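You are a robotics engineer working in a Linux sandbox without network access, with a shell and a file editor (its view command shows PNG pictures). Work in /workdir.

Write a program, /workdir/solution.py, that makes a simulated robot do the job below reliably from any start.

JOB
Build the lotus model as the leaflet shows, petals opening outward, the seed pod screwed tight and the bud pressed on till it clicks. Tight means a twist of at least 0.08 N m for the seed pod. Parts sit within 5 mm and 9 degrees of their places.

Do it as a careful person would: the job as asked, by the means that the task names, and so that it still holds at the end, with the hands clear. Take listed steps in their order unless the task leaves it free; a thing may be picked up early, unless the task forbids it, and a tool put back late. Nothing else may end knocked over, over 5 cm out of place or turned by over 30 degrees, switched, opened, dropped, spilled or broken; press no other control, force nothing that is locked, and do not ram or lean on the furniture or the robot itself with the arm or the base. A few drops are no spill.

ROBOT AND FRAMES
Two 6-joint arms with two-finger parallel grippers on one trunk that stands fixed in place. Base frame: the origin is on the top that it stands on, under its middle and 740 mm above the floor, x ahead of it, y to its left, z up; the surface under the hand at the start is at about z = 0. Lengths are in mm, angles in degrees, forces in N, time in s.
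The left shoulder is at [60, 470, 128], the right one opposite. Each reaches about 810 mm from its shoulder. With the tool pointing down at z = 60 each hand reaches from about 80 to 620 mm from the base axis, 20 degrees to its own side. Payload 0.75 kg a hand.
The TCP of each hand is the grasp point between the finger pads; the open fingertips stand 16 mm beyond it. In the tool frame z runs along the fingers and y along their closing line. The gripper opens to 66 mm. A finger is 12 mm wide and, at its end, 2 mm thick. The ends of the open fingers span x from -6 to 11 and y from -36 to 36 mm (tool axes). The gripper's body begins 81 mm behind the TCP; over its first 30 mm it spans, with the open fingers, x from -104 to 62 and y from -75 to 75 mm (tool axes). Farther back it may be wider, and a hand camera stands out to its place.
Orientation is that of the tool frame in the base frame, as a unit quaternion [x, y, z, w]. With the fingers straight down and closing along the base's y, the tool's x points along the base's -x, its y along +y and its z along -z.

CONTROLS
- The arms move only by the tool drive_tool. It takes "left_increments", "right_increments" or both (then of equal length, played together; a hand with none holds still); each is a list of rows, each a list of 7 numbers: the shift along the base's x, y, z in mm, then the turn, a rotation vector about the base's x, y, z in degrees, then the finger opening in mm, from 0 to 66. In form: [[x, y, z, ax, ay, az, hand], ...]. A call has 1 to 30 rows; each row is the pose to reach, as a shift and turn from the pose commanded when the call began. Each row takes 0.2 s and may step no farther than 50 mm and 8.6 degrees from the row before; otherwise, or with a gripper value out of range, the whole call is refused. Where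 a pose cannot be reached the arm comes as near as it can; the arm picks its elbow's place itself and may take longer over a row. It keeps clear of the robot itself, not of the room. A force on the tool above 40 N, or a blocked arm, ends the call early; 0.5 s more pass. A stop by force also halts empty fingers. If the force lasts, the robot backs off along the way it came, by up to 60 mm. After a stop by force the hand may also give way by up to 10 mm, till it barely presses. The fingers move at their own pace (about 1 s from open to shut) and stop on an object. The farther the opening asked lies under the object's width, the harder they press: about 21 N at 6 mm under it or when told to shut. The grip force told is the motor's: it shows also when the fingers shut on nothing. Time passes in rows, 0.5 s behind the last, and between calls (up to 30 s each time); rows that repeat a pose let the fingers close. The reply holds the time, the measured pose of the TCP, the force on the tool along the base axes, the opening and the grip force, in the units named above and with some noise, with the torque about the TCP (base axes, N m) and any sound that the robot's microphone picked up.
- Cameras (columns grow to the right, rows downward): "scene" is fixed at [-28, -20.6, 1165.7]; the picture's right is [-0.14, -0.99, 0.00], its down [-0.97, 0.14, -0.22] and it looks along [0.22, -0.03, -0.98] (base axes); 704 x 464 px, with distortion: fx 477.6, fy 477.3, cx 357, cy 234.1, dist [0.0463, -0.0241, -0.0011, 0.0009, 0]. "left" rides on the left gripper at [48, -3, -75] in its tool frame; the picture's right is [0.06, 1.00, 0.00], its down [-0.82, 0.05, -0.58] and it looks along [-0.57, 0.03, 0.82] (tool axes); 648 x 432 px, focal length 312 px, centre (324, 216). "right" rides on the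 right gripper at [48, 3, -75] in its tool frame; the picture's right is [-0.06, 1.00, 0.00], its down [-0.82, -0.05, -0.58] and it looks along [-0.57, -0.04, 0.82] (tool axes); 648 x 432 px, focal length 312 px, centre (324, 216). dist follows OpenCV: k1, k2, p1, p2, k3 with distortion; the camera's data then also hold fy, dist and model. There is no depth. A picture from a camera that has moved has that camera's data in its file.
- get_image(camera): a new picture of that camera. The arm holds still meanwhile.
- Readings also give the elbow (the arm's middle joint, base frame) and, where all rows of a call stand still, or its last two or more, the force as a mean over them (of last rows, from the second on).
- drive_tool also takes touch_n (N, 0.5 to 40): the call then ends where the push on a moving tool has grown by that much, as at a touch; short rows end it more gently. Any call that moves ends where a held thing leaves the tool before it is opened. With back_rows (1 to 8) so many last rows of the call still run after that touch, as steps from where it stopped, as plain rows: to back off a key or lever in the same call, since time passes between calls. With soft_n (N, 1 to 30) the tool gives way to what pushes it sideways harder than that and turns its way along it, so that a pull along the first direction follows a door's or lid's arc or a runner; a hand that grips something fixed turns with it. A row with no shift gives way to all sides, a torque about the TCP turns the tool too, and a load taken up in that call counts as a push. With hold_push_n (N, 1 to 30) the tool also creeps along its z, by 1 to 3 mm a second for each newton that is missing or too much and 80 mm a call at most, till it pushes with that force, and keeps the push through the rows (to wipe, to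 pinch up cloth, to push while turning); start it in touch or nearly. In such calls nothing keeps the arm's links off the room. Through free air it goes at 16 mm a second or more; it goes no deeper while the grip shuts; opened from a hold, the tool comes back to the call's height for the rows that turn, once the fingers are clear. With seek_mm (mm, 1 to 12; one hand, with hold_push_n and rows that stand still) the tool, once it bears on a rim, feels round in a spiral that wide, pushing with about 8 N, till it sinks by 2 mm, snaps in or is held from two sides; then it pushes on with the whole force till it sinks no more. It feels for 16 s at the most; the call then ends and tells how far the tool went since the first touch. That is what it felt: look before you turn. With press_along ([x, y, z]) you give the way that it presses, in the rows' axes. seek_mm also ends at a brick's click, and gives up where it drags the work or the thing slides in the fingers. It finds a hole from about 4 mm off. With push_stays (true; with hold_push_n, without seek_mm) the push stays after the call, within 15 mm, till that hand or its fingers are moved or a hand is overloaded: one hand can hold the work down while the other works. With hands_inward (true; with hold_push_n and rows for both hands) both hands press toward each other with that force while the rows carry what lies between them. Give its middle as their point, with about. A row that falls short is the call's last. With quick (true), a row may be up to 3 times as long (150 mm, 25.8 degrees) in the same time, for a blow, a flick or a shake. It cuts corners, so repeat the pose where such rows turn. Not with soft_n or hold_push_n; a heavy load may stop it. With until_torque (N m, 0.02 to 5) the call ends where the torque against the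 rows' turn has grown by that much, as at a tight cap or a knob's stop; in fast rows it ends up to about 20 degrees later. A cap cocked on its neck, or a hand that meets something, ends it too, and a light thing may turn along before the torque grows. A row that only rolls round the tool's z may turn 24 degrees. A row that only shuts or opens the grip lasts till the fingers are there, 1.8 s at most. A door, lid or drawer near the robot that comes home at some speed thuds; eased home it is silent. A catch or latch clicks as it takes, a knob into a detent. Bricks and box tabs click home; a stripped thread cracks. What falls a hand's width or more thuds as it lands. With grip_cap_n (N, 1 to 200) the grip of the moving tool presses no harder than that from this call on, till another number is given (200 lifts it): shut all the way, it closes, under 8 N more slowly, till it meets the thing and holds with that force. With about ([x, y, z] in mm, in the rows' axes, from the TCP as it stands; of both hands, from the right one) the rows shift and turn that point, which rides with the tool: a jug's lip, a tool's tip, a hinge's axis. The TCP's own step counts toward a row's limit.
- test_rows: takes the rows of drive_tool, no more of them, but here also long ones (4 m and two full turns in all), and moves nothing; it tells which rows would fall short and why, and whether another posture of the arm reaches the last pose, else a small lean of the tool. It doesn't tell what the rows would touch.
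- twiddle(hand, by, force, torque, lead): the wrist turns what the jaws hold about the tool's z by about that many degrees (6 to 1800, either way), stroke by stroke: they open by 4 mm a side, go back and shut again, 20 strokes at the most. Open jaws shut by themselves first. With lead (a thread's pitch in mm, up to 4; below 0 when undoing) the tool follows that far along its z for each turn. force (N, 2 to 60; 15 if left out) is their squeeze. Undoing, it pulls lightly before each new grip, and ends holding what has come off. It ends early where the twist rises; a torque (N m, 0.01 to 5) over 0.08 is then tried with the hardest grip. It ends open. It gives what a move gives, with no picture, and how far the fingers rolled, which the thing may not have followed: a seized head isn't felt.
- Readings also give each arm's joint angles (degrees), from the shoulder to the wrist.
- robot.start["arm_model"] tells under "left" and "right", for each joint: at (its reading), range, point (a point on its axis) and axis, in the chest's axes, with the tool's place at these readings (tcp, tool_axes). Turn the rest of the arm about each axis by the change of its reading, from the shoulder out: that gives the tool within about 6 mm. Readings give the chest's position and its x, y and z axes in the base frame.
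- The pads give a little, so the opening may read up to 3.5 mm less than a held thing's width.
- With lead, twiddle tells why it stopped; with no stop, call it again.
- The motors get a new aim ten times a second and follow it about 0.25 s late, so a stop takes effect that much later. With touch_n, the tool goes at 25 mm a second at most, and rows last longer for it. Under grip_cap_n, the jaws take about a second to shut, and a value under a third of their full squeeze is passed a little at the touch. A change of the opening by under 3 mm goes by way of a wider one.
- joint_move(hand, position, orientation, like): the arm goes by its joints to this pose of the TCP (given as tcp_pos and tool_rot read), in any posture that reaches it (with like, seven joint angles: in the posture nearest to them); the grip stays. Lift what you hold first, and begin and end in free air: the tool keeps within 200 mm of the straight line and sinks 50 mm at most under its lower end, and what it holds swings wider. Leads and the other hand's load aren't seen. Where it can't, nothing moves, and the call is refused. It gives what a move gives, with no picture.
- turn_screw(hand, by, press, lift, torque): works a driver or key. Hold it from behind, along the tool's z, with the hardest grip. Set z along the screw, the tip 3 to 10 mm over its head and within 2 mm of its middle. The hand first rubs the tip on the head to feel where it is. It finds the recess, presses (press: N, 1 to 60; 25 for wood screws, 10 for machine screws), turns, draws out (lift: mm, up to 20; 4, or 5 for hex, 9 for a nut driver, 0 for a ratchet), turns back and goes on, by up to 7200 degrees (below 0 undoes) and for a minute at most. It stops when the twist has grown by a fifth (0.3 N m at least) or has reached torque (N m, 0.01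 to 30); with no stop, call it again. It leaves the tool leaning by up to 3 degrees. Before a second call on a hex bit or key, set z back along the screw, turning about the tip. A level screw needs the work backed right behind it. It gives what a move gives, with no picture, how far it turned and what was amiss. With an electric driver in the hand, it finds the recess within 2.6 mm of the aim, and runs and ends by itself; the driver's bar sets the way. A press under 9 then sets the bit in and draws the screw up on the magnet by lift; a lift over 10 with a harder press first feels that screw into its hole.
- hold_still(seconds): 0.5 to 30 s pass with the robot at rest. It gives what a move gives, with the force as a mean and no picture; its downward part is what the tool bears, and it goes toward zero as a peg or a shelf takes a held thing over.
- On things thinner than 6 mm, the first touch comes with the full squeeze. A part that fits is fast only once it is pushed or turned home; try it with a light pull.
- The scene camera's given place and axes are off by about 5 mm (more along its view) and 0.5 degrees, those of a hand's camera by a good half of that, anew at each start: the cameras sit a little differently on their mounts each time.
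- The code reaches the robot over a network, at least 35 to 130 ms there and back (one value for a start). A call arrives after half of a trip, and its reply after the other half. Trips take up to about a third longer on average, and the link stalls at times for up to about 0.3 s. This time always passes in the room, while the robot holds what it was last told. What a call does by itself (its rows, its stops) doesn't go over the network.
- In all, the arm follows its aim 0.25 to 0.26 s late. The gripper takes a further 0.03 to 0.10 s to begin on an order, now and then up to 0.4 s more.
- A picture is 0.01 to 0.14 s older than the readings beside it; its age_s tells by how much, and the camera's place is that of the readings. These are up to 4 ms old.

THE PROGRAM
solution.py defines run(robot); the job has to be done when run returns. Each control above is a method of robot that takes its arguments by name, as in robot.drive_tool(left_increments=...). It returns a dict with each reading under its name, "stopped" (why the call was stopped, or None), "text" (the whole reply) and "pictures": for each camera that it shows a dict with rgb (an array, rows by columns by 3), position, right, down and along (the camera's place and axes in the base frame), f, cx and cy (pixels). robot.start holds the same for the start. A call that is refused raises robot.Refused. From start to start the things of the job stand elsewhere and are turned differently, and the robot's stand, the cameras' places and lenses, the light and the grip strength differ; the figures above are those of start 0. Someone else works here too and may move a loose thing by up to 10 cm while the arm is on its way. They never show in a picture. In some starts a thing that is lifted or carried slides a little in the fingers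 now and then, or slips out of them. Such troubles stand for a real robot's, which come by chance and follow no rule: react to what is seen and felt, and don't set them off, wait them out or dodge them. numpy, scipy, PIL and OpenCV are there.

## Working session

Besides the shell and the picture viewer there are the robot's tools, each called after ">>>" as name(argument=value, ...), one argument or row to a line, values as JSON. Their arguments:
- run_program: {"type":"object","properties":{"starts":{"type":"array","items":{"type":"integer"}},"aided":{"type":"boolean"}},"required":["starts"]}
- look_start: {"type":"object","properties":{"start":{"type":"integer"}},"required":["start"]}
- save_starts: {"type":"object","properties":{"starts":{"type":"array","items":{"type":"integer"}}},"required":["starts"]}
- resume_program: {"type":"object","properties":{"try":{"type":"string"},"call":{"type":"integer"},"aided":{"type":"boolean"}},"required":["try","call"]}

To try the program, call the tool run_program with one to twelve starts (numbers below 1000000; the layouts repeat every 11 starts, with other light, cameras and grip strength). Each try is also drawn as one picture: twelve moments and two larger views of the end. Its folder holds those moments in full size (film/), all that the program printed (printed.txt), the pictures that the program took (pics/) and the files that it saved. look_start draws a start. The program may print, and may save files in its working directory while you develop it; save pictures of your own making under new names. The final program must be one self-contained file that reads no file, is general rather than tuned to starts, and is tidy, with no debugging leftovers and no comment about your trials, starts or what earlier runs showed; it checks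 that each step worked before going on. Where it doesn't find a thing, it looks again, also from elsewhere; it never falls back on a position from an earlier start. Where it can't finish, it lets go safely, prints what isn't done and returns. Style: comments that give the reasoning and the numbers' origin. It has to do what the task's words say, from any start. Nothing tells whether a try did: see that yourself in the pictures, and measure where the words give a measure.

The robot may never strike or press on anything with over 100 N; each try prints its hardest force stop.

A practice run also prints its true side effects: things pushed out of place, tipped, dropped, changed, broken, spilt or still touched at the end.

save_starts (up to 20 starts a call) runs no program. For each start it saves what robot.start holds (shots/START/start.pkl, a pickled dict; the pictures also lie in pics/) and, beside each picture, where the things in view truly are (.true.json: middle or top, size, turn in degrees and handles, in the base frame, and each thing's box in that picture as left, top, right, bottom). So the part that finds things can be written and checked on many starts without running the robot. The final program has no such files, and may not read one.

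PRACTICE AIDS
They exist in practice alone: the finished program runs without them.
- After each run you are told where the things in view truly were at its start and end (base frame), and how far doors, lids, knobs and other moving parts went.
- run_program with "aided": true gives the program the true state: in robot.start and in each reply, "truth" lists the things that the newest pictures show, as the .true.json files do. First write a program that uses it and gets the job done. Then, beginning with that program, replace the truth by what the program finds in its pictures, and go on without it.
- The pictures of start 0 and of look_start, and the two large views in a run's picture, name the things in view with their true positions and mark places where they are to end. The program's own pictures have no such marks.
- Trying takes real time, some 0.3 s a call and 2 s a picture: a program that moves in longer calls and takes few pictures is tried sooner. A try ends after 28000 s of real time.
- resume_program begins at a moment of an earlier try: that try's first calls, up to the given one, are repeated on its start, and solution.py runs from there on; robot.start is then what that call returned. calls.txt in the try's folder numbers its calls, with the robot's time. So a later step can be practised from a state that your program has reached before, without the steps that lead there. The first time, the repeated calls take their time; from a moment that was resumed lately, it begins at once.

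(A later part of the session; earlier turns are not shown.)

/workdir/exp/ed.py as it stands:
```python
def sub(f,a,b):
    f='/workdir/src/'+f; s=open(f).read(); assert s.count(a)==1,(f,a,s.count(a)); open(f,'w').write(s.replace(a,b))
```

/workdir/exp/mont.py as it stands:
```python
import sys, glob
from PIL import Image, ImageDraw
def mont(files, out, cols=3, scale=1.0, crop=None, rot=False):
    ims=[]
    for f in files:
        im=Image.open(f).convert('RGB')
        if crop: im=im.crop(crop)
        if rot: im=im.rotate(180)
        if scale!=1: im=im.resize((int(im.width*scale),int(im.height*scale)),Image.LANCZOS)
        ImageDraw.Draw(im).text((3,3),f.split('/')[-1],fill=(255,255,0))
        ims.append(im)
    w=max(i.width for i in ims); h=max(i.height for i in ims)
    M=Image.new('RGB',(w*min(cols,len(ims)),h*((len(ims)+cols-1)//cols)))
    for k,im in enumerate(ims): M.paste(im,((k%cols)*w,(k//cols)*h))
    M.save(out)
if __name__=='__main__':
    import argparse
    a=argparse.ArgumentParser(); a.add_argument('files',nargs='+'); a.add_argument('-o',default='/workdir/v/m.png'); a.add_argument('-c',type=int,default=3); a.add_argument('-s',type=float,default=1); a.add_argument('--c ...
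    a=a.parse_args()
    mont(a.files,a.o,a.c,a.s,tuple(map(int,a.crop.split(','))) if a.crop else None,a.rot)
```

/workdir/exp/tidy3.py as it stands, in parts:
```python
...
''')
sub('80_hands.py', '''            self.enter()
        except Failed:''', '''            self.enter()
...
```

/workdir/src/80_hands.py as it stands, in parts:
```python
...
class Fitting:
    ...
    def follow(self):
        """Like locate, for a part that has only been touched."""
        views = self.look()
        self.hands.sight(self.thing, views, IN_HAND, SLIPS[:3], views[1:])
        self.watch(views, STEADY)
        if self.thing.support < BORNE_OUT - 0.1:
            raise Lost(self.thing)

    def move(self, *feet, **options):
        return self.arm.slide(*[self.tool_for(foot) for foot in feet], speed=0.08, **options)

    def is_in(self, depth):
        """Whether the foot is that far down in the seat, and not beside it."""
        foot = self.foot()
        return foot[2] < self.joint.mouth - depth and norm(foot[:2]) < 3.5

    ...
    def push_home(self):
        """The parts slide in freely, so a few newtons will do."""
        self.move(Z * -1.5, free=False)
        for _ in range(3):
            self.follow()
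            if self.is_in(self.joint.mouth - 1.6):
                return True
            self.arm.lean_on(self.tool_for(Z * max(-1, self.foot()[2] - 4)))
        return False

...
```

```bash
cd /workdir; awk '$1>=960 && $1<=996' runs/023_start100/log.txt | cut -c1-200; for s in 99 100 101 102 103 104 105 106 107 108 109; do echo -n "$s pecks: "; awk '/ peck /{n=$4} / sits /{if (n!="") {printf "%s:%d ", substr($4,1,3), n+1; n=""}}' runs/023_start$s/log.txt; echo; done; ls -v runs/023_start100/dv | awk -F_ '$1>=970 && $1<=1036' | head -40
```

```text
 962  1709   sight stalk [np.float64(0.89)] moved=[-0.5  0.1  0.5 -1.7  1.1 -2.9]
 962  1709   watch 0.87 0.46 foot=[-1.62  0.33 25.95] held=[ 0.   0.  -0.1 -0.1 -0.  -0.2] base=[-0.   0.  -0.2 -0.1] shift=[ 1.1 -0.8 -0.6]
 963  1712   peck 1 [0. 0.] felt=[ 0.78 -0.97 14.85]
 965  1712   sight stalk [np.float64(0.84)] moved=[ 0.1  0.2  0.5 -0.7  0.5 -2.8]
 965  1712   watch 0.83 0.48 foot=[-0.69 -0.67 14.41] held=[-0.   0.   0.1 -0.2  0.1 -0.6] base=[ 0.2 -0.2 -0.1  0. ] shift=[ 1.  -0.7 -0.6]
 968  1715   sight stalk [np.float64(0.82)] moved=[-0.   0.3 -0.2 -0.2  1.2 -2.3]
 968  1715   watch 0.82 0.50 foot=[-0.9   0.45  2.4 ] held=[ 0.   0.  -0.1 -0.2 -0.  -0.6] base=[ 0.3 -0.1 -0.1 -0.1] shift=[ 0.6 -0.8 -0.5]
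 971  1716   sight stalk [np.float64(0.82)] moved=[-0.1 -0.1 -0.2 -0.6  0.8 -2.4]
 971  1716   watch 0.81 0.50 foot=[-1.85  0.96  2.48] held=[-0.   0.   0.1 -0.2  0.2 -0.6] base=[ 0.2 -0.2  0.  -0. ] shift=[ 0.6 -0.5 -0.7]
 974  1718   sight stalk [np.float64(0.82)] moved=[ 0.1 -0.  -0.2 -1.1  0.9 -2.9]
 974  1718   watch 0.82 0.48 foot=[-1.3   0.79  2.31] held=[-0.1  0.   0.2 -0.3  0.2 -0.6] base=[ 0.2 -0.1  0.1  0. ] shift=[ 0.2 -0.5 -0.7]
 978  1726   peck 2 [0. 0.] felt=[ 0.85 -0.26 19.12]
 981  1727   sight stalk [np.float64(0.88)] moved=[ 0.1  0.3 -0.1 -1.3  0.8 -2. ]
 981  1727   watch 0.87 0.44 foot=[ 0.78  0.75 26.64] held=[-0.1  0.  -0.  -0.2 -0.3 -0.4] base=[-0.4  0.3 -0.1  0.1] shift=[ 1.  -0.7 -0.5]
 982  1730   peck 3 [0.  1.1] felt=[ 0.27  0.05 16.51]
 984  1730   sight stalk [np.float64(0.84)] moved=[-0.4  0.3  0.4 -1.3  0.4 -3.6]
 984  1730   watch 0.84 0.46 foot=[-0.11  0.04 16.31] held=[-0.   0.   0.1 -0.3 -0.  -0.8] base=[-0.  -0.2 -0.   0.1] shift=[ 0.6 -0.7 -0.4]
 987  1734   sight stalk [np.float64(0.83)] moved=[ 0.  -0.1 -0.3 -0.8 -0.5 -2.9]
 987  1734   watch 0.83 0.43 foot=[ 0.16 -0.38  2.43] held=[-0.   0.  -0.  -0.3 -0.  -0.6] base=[ 0.1 -0.6  0.  -0.1] shift=[ 0.4 -0.  -0.5]
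 990  1736   sight stalk [np.float64(0.84)] moved=[-0.   0.2 -0.1 -0.6  0.6 -2.2]
 990  1736   watch 0.84 0.44 foot=[-0.2   0.01  2.38] held=[-0.1  0.   0.  -0.2 -0.2 -0.5] base=[-0.2  0.1 -0.   0.1] shift=[ 0.6 -0.2 -0.4]
 993  1737   sight stalk [np.float64(0.84)] moved=[ 0.6  0.1 -0.4 -0.6 -0.  -2.1]
 993  1737   watch 0.84 0.43 foot=[-0.48  0.58  2.66] held=[ 0.1  0.1 -0.1 -0.2 -0.  -0.7] base=[-0.2 -0.1 -0.1  0.1] shift=[ 0.1 -0.3  0. ]
99 pecks: lea:1 ste:1 rin:1 pod:1 lar:1 lar:1 lar:1 lar:1 lar:1 lar:1 sma:1 sma:1 sma:1 sma:2 sma:1 sma:1 sta:2 bud:2 
100 pecks: lea:1 ste:1 rin:1 pod:1 lar:1 lar:1 lar:1 lar:1 lar:1 lar:1 sma:1 sma:2 sma:1 sma:1 sma:1 sma:1 sta:1 bud:1 
101 pecks: lea:1 ste:1 rin:2 pod:2 lar:1 lar:1 lar:1 lar:1 lar:2 lar:1 sma:1 sma:1 sma:1 sma:1 sma:1 sma:2 sta:1 bud:1 
102 pecks: lea:1 ste:1 rin:2 pod:1 lar:1 lar:1 lar:1 lar:1 lar:1 lar:1 sma:1 sma:1 sma:1 sma:1 sma:1 sma:2 sta:2 bud:1 
103 pecks: lea:3 ste:1 rin:1 pod:1 lar:1 lar:1 lar:1 lar:1 lar:1 lar:1 sma:1 sma:1 sma:1 sma:1 sma:1 sma:1 sta:2 bud:2 
104 pecks: lea:1 ste:1 rin:1 pod:1 lar:1 lar:1 lar:1 lar:1 lar:1 lar:1 sma:1 sma:1 sma:1 sma:1 sma:1 sma:1 sta:2 bud:2 
105 pecks: lea:1 ste:1 rin:2 pod:1 lar:1 lar:1 lar:1 lar:1 lar:1 lar:1 sma:1 sma:1 sma:1 sma:1 sma:1 sma:1 sta:1 bud:1 
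106 pecks: lea:1 ste:1 rin:1 pod:1 lar:1 lar:2 lar:1 lar:1 lar:1 lar:1 sma:1 sma:1 sma:1 sma:1 sma:1 sma:1 sta:2 bud:1 
107 pecks: lea:1 ste:1 rin:1 pod:1 lar:1 lar:1 lar:1 lar:1 lar:1 lar:1 sma:1 sma:1 sma:1 sma:1 sma:1 sma:1 sta:2 bud:1 
108 pecks: lea:1 ste:1 rin:1 pod:1 lar:1 lar:1 lar:1 lar:1 lar:1 lar:1 sma:1 sma:1 sma:2 sma:1 sma:1 sma:3 sta:3 bud:1 
109 pecks: lea:5 ste:2 rin:3 pod:1 lar:1 lar:1 lar:1 lar:1 lar:1 lar:1 sma:1 sma:1 sma:1 sma:1 sma:1 sma:1 sta:1 bud:1 
0971_sight_stalk_l.jpg
0971_sight_stalk_r.jpg
0971_watch_stalk_l.jpg
0971_watch_stalk_r.jpg
0974_sight_stalk_l.jpg
0974_sight_stalk_r.jpg
0974_watch_stalk_l.jpg
0974_watch_stalk_r.jpg
0981_sight_stalk_l.jpg
0981_sight_stalk_r.jpg
0981_watch_stalk_l.jpg
0981_watch_stalk_r.jpg
0984_sight_stalk_l.jpg
0984_sight_stalk_r.jpg
0984_watch_stalk_l.jpg
0984_watch_stalk_r.jpg
0987_sight_stalk_l.jpg
0987_sight_stalk_r.jpg
0987_watch_stalk_l.jpg
0987_watch_stalk_r.jpg
0990_sight_stalk_l.jpg
0990_sight_stalk_r.jpg
0990_watch_stalk_l.jpg
0990_watch_stalk_r.jpg
0993_sight_stalk_l.jpg
0993_sight_stalk_r.jpg
0993_watch_stalk_l.jpg
0993_watch_stalk_r.jpg
1000_sight_stalk_l.jpg
1000_sight_stalk_r.jpg
1000_watch_stalk_l.jpg
1000_watch_stalk_r.jpg
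1005_sight_stalk_l.jpg
1005_sight_stalk_r.jpg
1005_watch_stalk_l.jpg
1005_watch_stalk_r.jpg
1008_sight_stalk_l.jpg
1008_sight_stalk_r.jpg
1008_watch_stalk_l.jpg
1008_watch_stalk_r.jpg
```

```bash
cd /workdir; awk '$1>=828 && $1<=915' runs/023_start101/log.txt | cut -c1-200; echo ====; awk '$1>=385 && $1<=410' runs/023_start101/log.txt | cut -c1-220; echo ====;  awk '$1>=896 && $1<=915' runs/023_start99/log.txt | cut -c1-220; echo ===; awk '$1>=140 && $1<=185' runs/023_start103/log.txt | cut -c1-220
```

```text
 828  1458   sight small [np.float64(0.89)] moved=[-0.1 -0.1 -0.2  1.5  0.4 -0.5]
 834  1466   at grasp 3.61 [ 0.34 -0.45  3.63  0.32 -1.16 -0.51]
 837  1469   at grasp, narrowed 2.76 [ 0.5   1.35  2.88 -0.36 -1.21 -0.32]
 837  1469 TROUBLE the fingers did not get round the small petal where=pick:2043 < take_up:2538 < mount:2550 < build:2601
 852  1496   tray left tray 0.74 48 [ 0.3  3.   0.   0.  -0.  -0.2]
 852  1496   tray right tray 0.7 891 [-0.2  0.3  0.3 -0.   0.   0. ]
 852  1496 found; missing []
 852  1496 plan right [ 212. -458.    3.] tab -1 -30 1 2 -18 22 cost=30.41 brushed=0
 855  1509   sight small [np.float64(0.83)] moved=[ 0.3 -0.1  0.3  0.3 -1.  -0.5]
 861  1517   at grasp 1.74 [ 0.32 -0.46  1.75 -0.13 -0.12  0.4 ]
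 864  1520   at grasp, narrowed 1.1 [ 1.38 -0.69  1.12 -0.14 -0.22  0.22]
 866  1522   gripped tab -1 -30 1 2 -18 22 opening=7.8 width=8.85
 868  1524   sight small [np.float64(0.94)] moved=[ 3.2 -0.6 -1.9 -2.2  3.8  1.6]
 868  1524 next right fit=inf relay=12.67 grasp=end 180 0 at=[220. 100. 150.]
 872  1535   sight small [np.float64(0.9)] moved=[ 1.3  0.9 -0.5 -0.7 -0.5  0.3]
 875  1542   sight small [np.float64(0.95)] moved=[ 1.2 -0.2 -1.1  0.8  0.6 -0.1]
 877  1546   at grasp 5.81 [ 6.37  5.86 -2.64  0.13 -0.29  0.56]
 877  1546 TROUBLE the fingers did not get round the small petal where=approach:2022 < hand_over:2067 < mount:2559 < build:2601
 882  1552 next right fit=inf relay=12.65 grasp=end 180 0 at=[220. 100. 150.]
 885  1556   sight small [np.float64(0.89)] moved=[-1.2 -0.6  0.7 -0.2 -0.8  0. ]
 887  1557   sight small [np.float64(0.95)] moved=[ 1.2  0.  -0.6  0.7  0.9  0. ]
 889  1561   at grasp 5.99 [ 6.47  6.11 -1.25 -0.11 -0.44  0.7 ]
 889  1561 TROUBLE the fingers did not get round the small petal where=approach:2022 < hand_over:2067 < mount:2559 < build:2601
 911  1604   tray left tray 0.78 38 [ 0.4  2.3  0.   0.  -0.  -0. ]
 911  1604   tray right tray 0.71 455 [ 0.7  0.3 -0.2  0.  -0.  -0. ]
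 911  1604 found; missing []
 911  1604 plan right [ 170. -279.    4.] across 0.55 0 1 -15 1 3 cost=22.9 brushed=0
 913  1609   sight small [np.float64(0.92)] moved=[ 0.2 -0.3 -0.2  0.3 -0.2 -0. ]
 915  1613   at grasp 0.33 [ 0.51  0.24 -0.33 -0.11  0.33 -0.27]
====
 385   717   peck 0 [0. 0.] felt=[-0.51  0.55  7.11]
 387   717   sight large [np.float64(0.81)] moved=[ 0.5  0.2  0.1  0.   0.2 -0.3]
 387   717   watch 0.83 0.82 0.61 foot=[0.06 0.09 6.9 ] held=[ 0.   0.  -0.3 -0.1 -0.3  0.1] base=[-0.1 -0.4  0.1 -0. ] shift=[-0.1 -0.5 -0.2]
 390   719   sight large [np.float64(0.83)] moved=[-0.2 -0.1  0.3  0.   0.  -0.3]
 390   719   watch 0.83 0.81 0.62 foot=[0.18 0.21 0.02] held=[-0.1 -0.   0.  -0.  -0.   0.1] base=[ 0.1  0.3  0.1 -0. ] shift=[-0.3 -0.6  0.1]
 395   724   watch 0.67 0.78 0.79 foot=[-0.35 -0.41 -0.43] held=[ 0.7 -1.  -1.9  2.6  2.3 -0.1] base=[ 0.2 -0.2 -0.3  0. ] shift=[-0.6 -0.3  0.7]
 395   724   sits large 0.67 129 [-0.35 -0.41 -0.43] [-2.29  2.6  -0.14]
 395   724 plan left [433. 389.  12.] across 0.55 0 1 -15 1 8 cost=15.06 brushed=0
 395   724 TROUBLE no free way for the right arm where=route:1511 < travel:1515 < park:1526 < pick:2037 < take_up:2538
 400   736 plan left [433. 389.  12.] across 0.55 0 1 -15 1 8 cost=15.06 brushed=0
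 405   752   sight large [np.float64(0.94)] moved=[-0.6  0.1 -0.2 -0.9  1.6  0. ]
 407   756   at grasp 0.95 [ 0.67  1.27  0.28  0.02  0.07 -0.05]
 409   759   gripped across 0.55 0 1 -15 1 8 opening=48.7 width=50.2
====
 897  1564   at grasp 2.34 [ 1.54 -1.66  2.35  0.24 -0.94 -0.37]
 900  1567   at grasp, narrowed 2.27 [ 1.93 -2.58  0.94 -0.04 -1.35 -0.43]
 902  1570   gripped tab -1 -30 1 2 -18 -22 opening=8.6 width=8.85
 904  1572   sight small [np.float64(0.5), np.float64(0.41), np.float64(0.37), np.float64(0.38), np.float64(0.48), np.float64(0.33), np.float64(0.7)] moved=[ 3.4  0.1  1.7 -7.  -8.1 12.8]
 904  1572 next right fit=inf relay=12.23 grasp=across 0.55 0 1 0 -1 8 at=[310. 100. 240.]
 904  1572 TROUBLE no free way for the right arm where=route:1511 < travel:1515 < hand_over:2061 < mount:2559 < build:2601
 908  1578 next right fit=inf relay=12.15 grasp=across 0.55 0 1 0 -1 8 at=[310. 100. 240.]
 912  1590   sight small [np.float64(0.75)] moved=[ 1.3 -0.8 -1.  -8.2  1.6 -0.9]
 914  1595   sight small [np.float64(0.84)] moved=[ 0.1 -0.4 -1.7 -4.   1.8  0.4]
===
 142   249   watch 0.81 0.50 foot=[-0.36 -0.16  0.1 ] held=[-0.3 -0.4  0.1  0.2  0.   0.5] base=[ 4.7 -3.2  0.  -0.1] shift=[-0.1 -1.1 -0.5]
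 142   249   sits stem 0.81 454 [-0.36 -0.16  0.1 ] [0.24 0.03 0.47]
 142   249 plan right [ 323. -204.    9.] round 1 180 0 cost=15.52 brushed=0
 146   259   sight ring [np.float64(0.73)] moved=[-0.7 -0.7  1.9  0.   0.6  0.1]
 148   263   at grasp 0.8 [-1.17 -0.34  0.28 -0.07 -0.07  0.3 ]
 150   265   gripped round 1 180 0 opening=30.2 width=24.4
 151   266 TROUBLE the fingers did not close on the stamen ring where=pick:2043 < take_up:2538 < mount:2550 < build:2601
 166   290   tray right tray 0.65 893 [ 0.2  0.2  0.3  0.   0.  -0. ]
 166   290   tray left tray 0.78 78 [-0.1  5.9  0.2  0.   0.  -0. ]
 166   290 found; missing []
 166   290 plan right [ 323. -204.   19.] round 0 30 0 cost=10.53 brushed=0
 169   298   sight ring [np.float64(0.72)] moved=[-0.8 -0.3  0.7  0.1  0.1  0.4]
 172   303   at grasp 0.86 [ 0.37 -1.22 -0.44 -0.11  0.05 -0.06]
 174   305   gripped round 0 30 0 opening=32.8 width=35.6
 176   307   sight ring [np.float64(0.61), np.float64(0.38), np.float64(0.6), np.float64(0.57), np.float64(0.36), np.float64(0.54), np.float64(0.6), np.float64(0.6), np.float64(0.6), np.float64(0.59), np.float64(0.39), n
 176   307 next right fit=0.82 relay=inf grasp=None at=None
 177   312 lookout [-24.78  16.41  80.22 -39.96  78.18  86.3 ] drag=[0. 0. 0.]
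 181   317   watch 0.81 0.64 foot=[ 1.36 -1.07 43.58] held=[ 0.  -0.3  0.   0.5 -0.1 -0.8] base=[-0.2 -0.9  0.3  0.1] shift=[ 0.2  1.  -0.5]
 181   317   model 0.79 moved=2.15
 181   317   sight ring [np.float64(0.63), np.float64(0.54), np.float64(0.6), np.float64(0.42), np.float64(0.25), np.float64(0.57), np.float64(0.59), np.float64(0.59), np.float64(0.61), np.float64(0.6), np.float64(0.26),
 181   317   watch 0.50 0.51 0.07 foot=[ 1.55  0.09 43.3 ] held=[-0.   0.   0.1 -0.2  0.1 -0.4] base=[-0.2  0.1  0.1 -0.3] shift=[-0.6 -3.1  4. ]
 184   321   sight ring [np.float64(0.6), np.float64(0.46), np.float64(0.57)] moved=[ 0.5  0.1 -0.2  0.4 -0.1  0.8]
 184   321   watch 0.62 0.84 0.66 foot=[ 1.08 -0.84 22.08] held=[-0.1 -0.   0.2  0.1 -0.   0.5] base=[-0.1 -0.4  0.  -0. ] shift=[ 0.6  1.7 -0.6]
 185   324   peck 0 [0. 0.] felt=[ 0.23  0.58 10.7 ]
```

```bash
cd /workdir; awk '$1>=945 && $1<=961' runs/023_start100/log.txt | cut -c1-200; cd exp; python3 mont.py ../runs/023_start100/dv/0971_watch_stalk_l.jpg ../runs/023_start100/dv/0971_watch_stalk_r.jpg ../runs/023_start101/dv/0875_sight_small*.jpg ../runs/023_start101/dv/0872_sight_small*.jpg -o ../v/m.png -c 2 -s 0.7
```

```text
 945  1693   sight stalk [np.float64(0.85)] moved=[ 0.1  0.2  0.4 -0.7  0.1 -2.3]
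 945  1693   watch 0.85 0.42 foot=[ 0.62  0.57 22.8 ] held=[ 0.   0.1 -0.1 -0.2 -0.  -0.7] base=[ 0.4  0.1  0.1 -0.3] shift=[-0.1 -0.1 -1. ]
 946  1696   peck 0 [0. 0.] felt=[ 0.31  0.06 15.87]
 948  1696   sight stalk [np.float64(0.86)] moved=[-0.4 -0.   0.3 -0.5  0.5 -2. ]
 948  1696   watch 0.87 0.43 foot=[-0.4  -0.73 15.84] held=[ 0.   0.   0.  -0.2  0.  -0.5] base=[ 0.4  0.7 -0.1 -0.3] shift=[ 0.7 -0.4 -1.4]
 951  1699   sight stalk [np.float64(0.86)] moved=[ 0.1  0.4 -0.2 -0.1  0.  -1.3]
 951  1699   watch 0.84 0.46 foot=[-0.03 -0.36  1.96] held=[ 0.1  0.1 -0.2 -0.1 -0.1 -0.4] base=[ 0.5  0.3 -0.3 -0.1] shift=[ 0.3 -0.5 -1.1]
 954  1701   sight stalk [np.float64(0.87)] moved=[ 0.1  0.1  0.3 -0.3  0.8 -1.6]
 954  1701   watch 0.85 0.48 foot=[-0.83 -0.18  2.38] held=[ 0.2  0.1 -0.4 -0.1 -0.3 -0.4] base=[ 0.2  0.2 -0.4 -0. ] shift=[ 0.9 -0.9 -1. ]
 957  1703   sight stalk [np.float64(0.85)] moved=[-0.3 -0.2  0.5 -0.3  0.8 -2.2]
 957  1703   watch 0.84 0.48 foot=[-0.9  -0.07  2.64] held=[ 0.1  0.  -0.4 -0.1 -0.3 -0.5] base=[ 0.1 -0.2 -0.5 -0.3] shift=[ 1.1 -0.7 -0.8]
```

View /workdir/v/m.png

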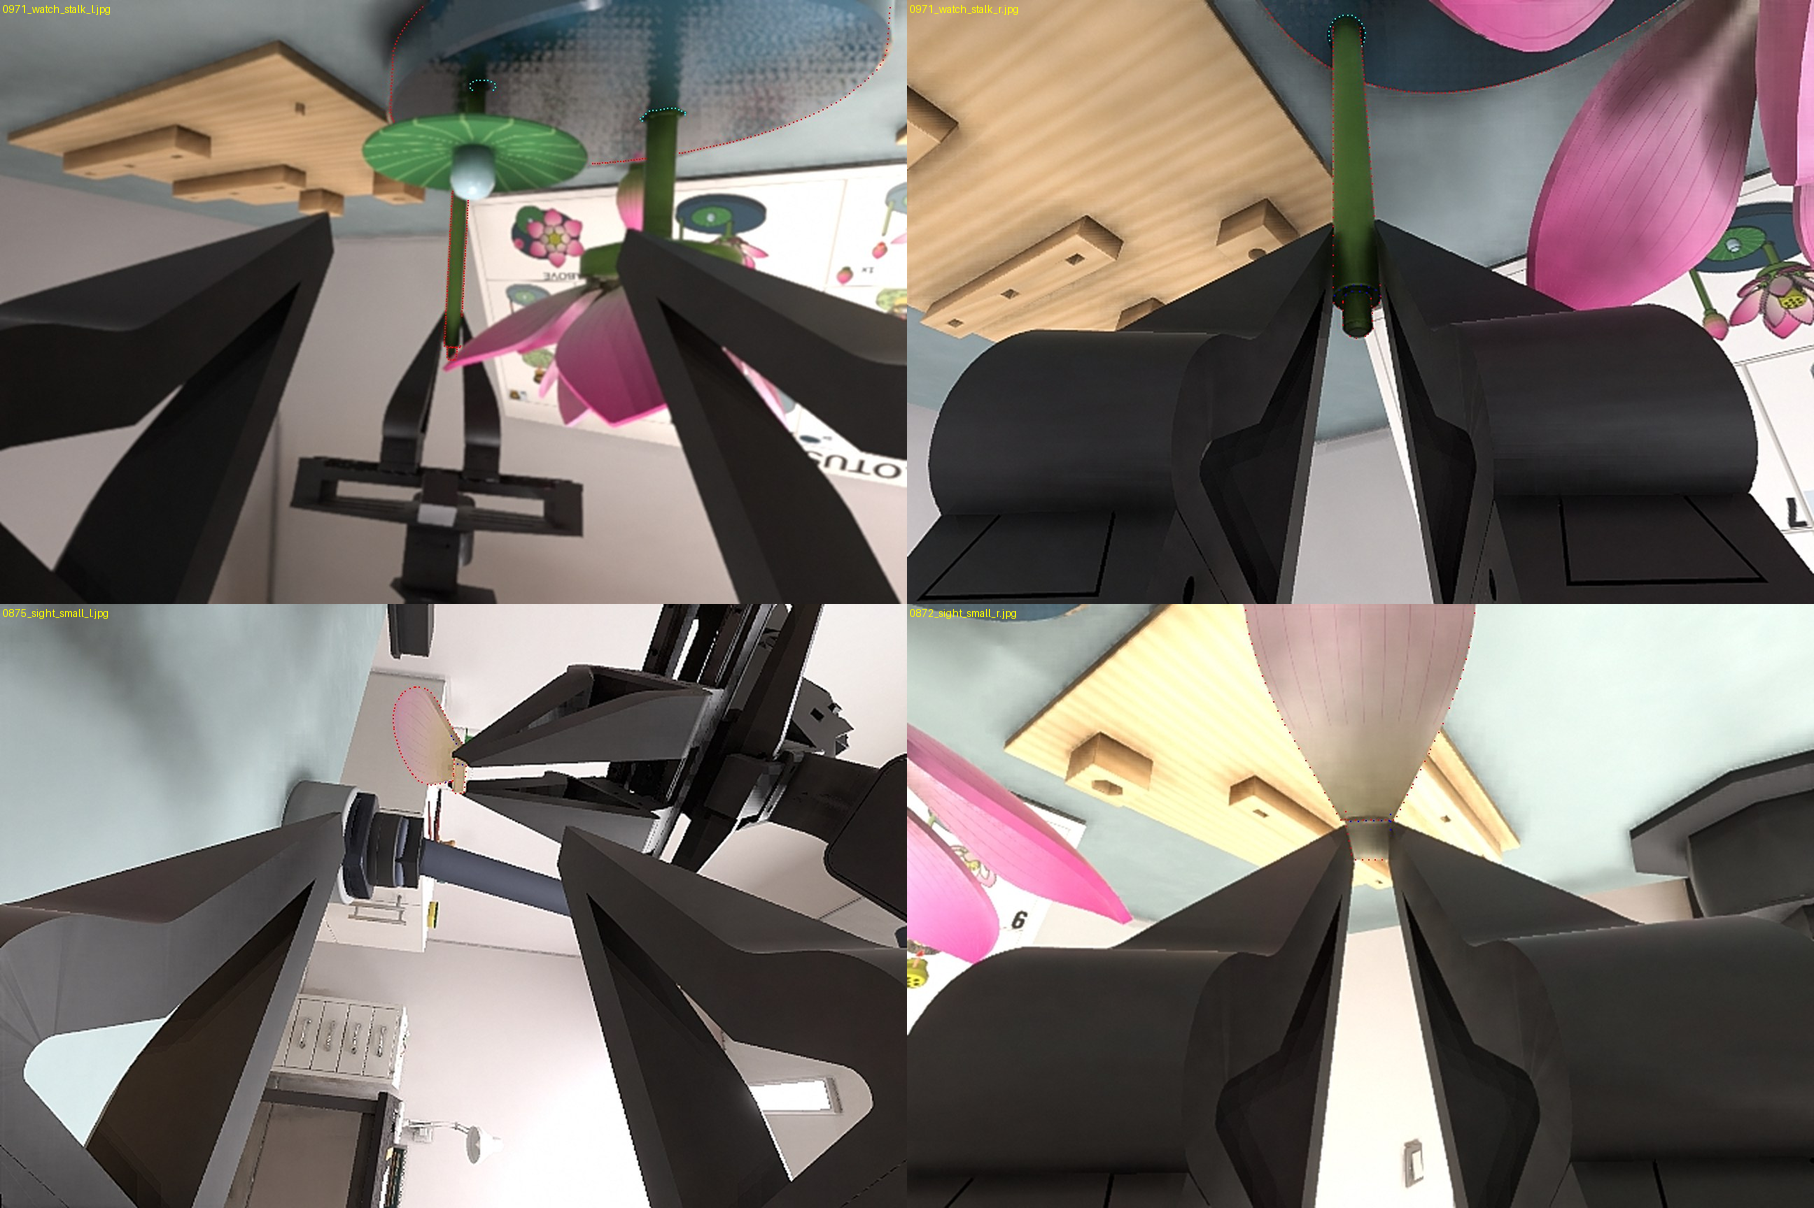

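```bash
cd /workdir/exp; python3 - <<'EOF'
from ed import sub
sub('80_hands.py', '''        """The parts slide in freely, so a few newtons will do."""
        self.move(Z * -1.5, free=False)
        for _ in range(3):
            self.follow()
            if self.is_in(self.joint.mouth - 1.6):
''', '''        """The parts slide in freely, so a few newtons will do.  Sight may misjudge the depth by 3 mm or so."""
        self.move(Z * -1.5, free=False)
        for slack in (1.6, 1.6, 3.5):
            self.follow()
            if self.is_in(self.joint.mouth - slack):
''')
EOF
cd ..; python3 build.py exp/full.py; cp solution.py exp/sol024.py; python3 -c "import solution"; rm -rf __pycache__
cat > exp/over.sh <<'EOF'
#!/bin/bash
# over.sh 024 : troubles, twist, sounds and pecks of each start of a run
cd /workdir
for d in $(ls -vd runs/$1_start*); do echo "== ${d#*start}: $(tail -1 $d/printed.txt)"; grep -E "TROUBLE|push [lr]|failed|Trace|Error" $d/log.txt | sed 's/where=.*//' | cut -c1-170
echo "   $(grep -E "^ *[0-9]+ +[0-9]+ +twiddle" $d/log.txt | sed 's/.*twiddle//' | sort | uniq -c | tr -s ' \n' ' ') $(grep -oE "'heard': '[^']*'" $d/log.txt | sort | uniq -c | tr -s ' \n' ' ') pecks>2: $(awk '/ peck /{n=$4} / sits /{if (n>1) {printf "%s:%d ", $4, n+1}; n=0}' $d/log.txt) inspects $(grep -c 'inspect base' $d/log.txt)"; done
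EOF
chmod +x exp/over.sh
```

```text
(no output)
```

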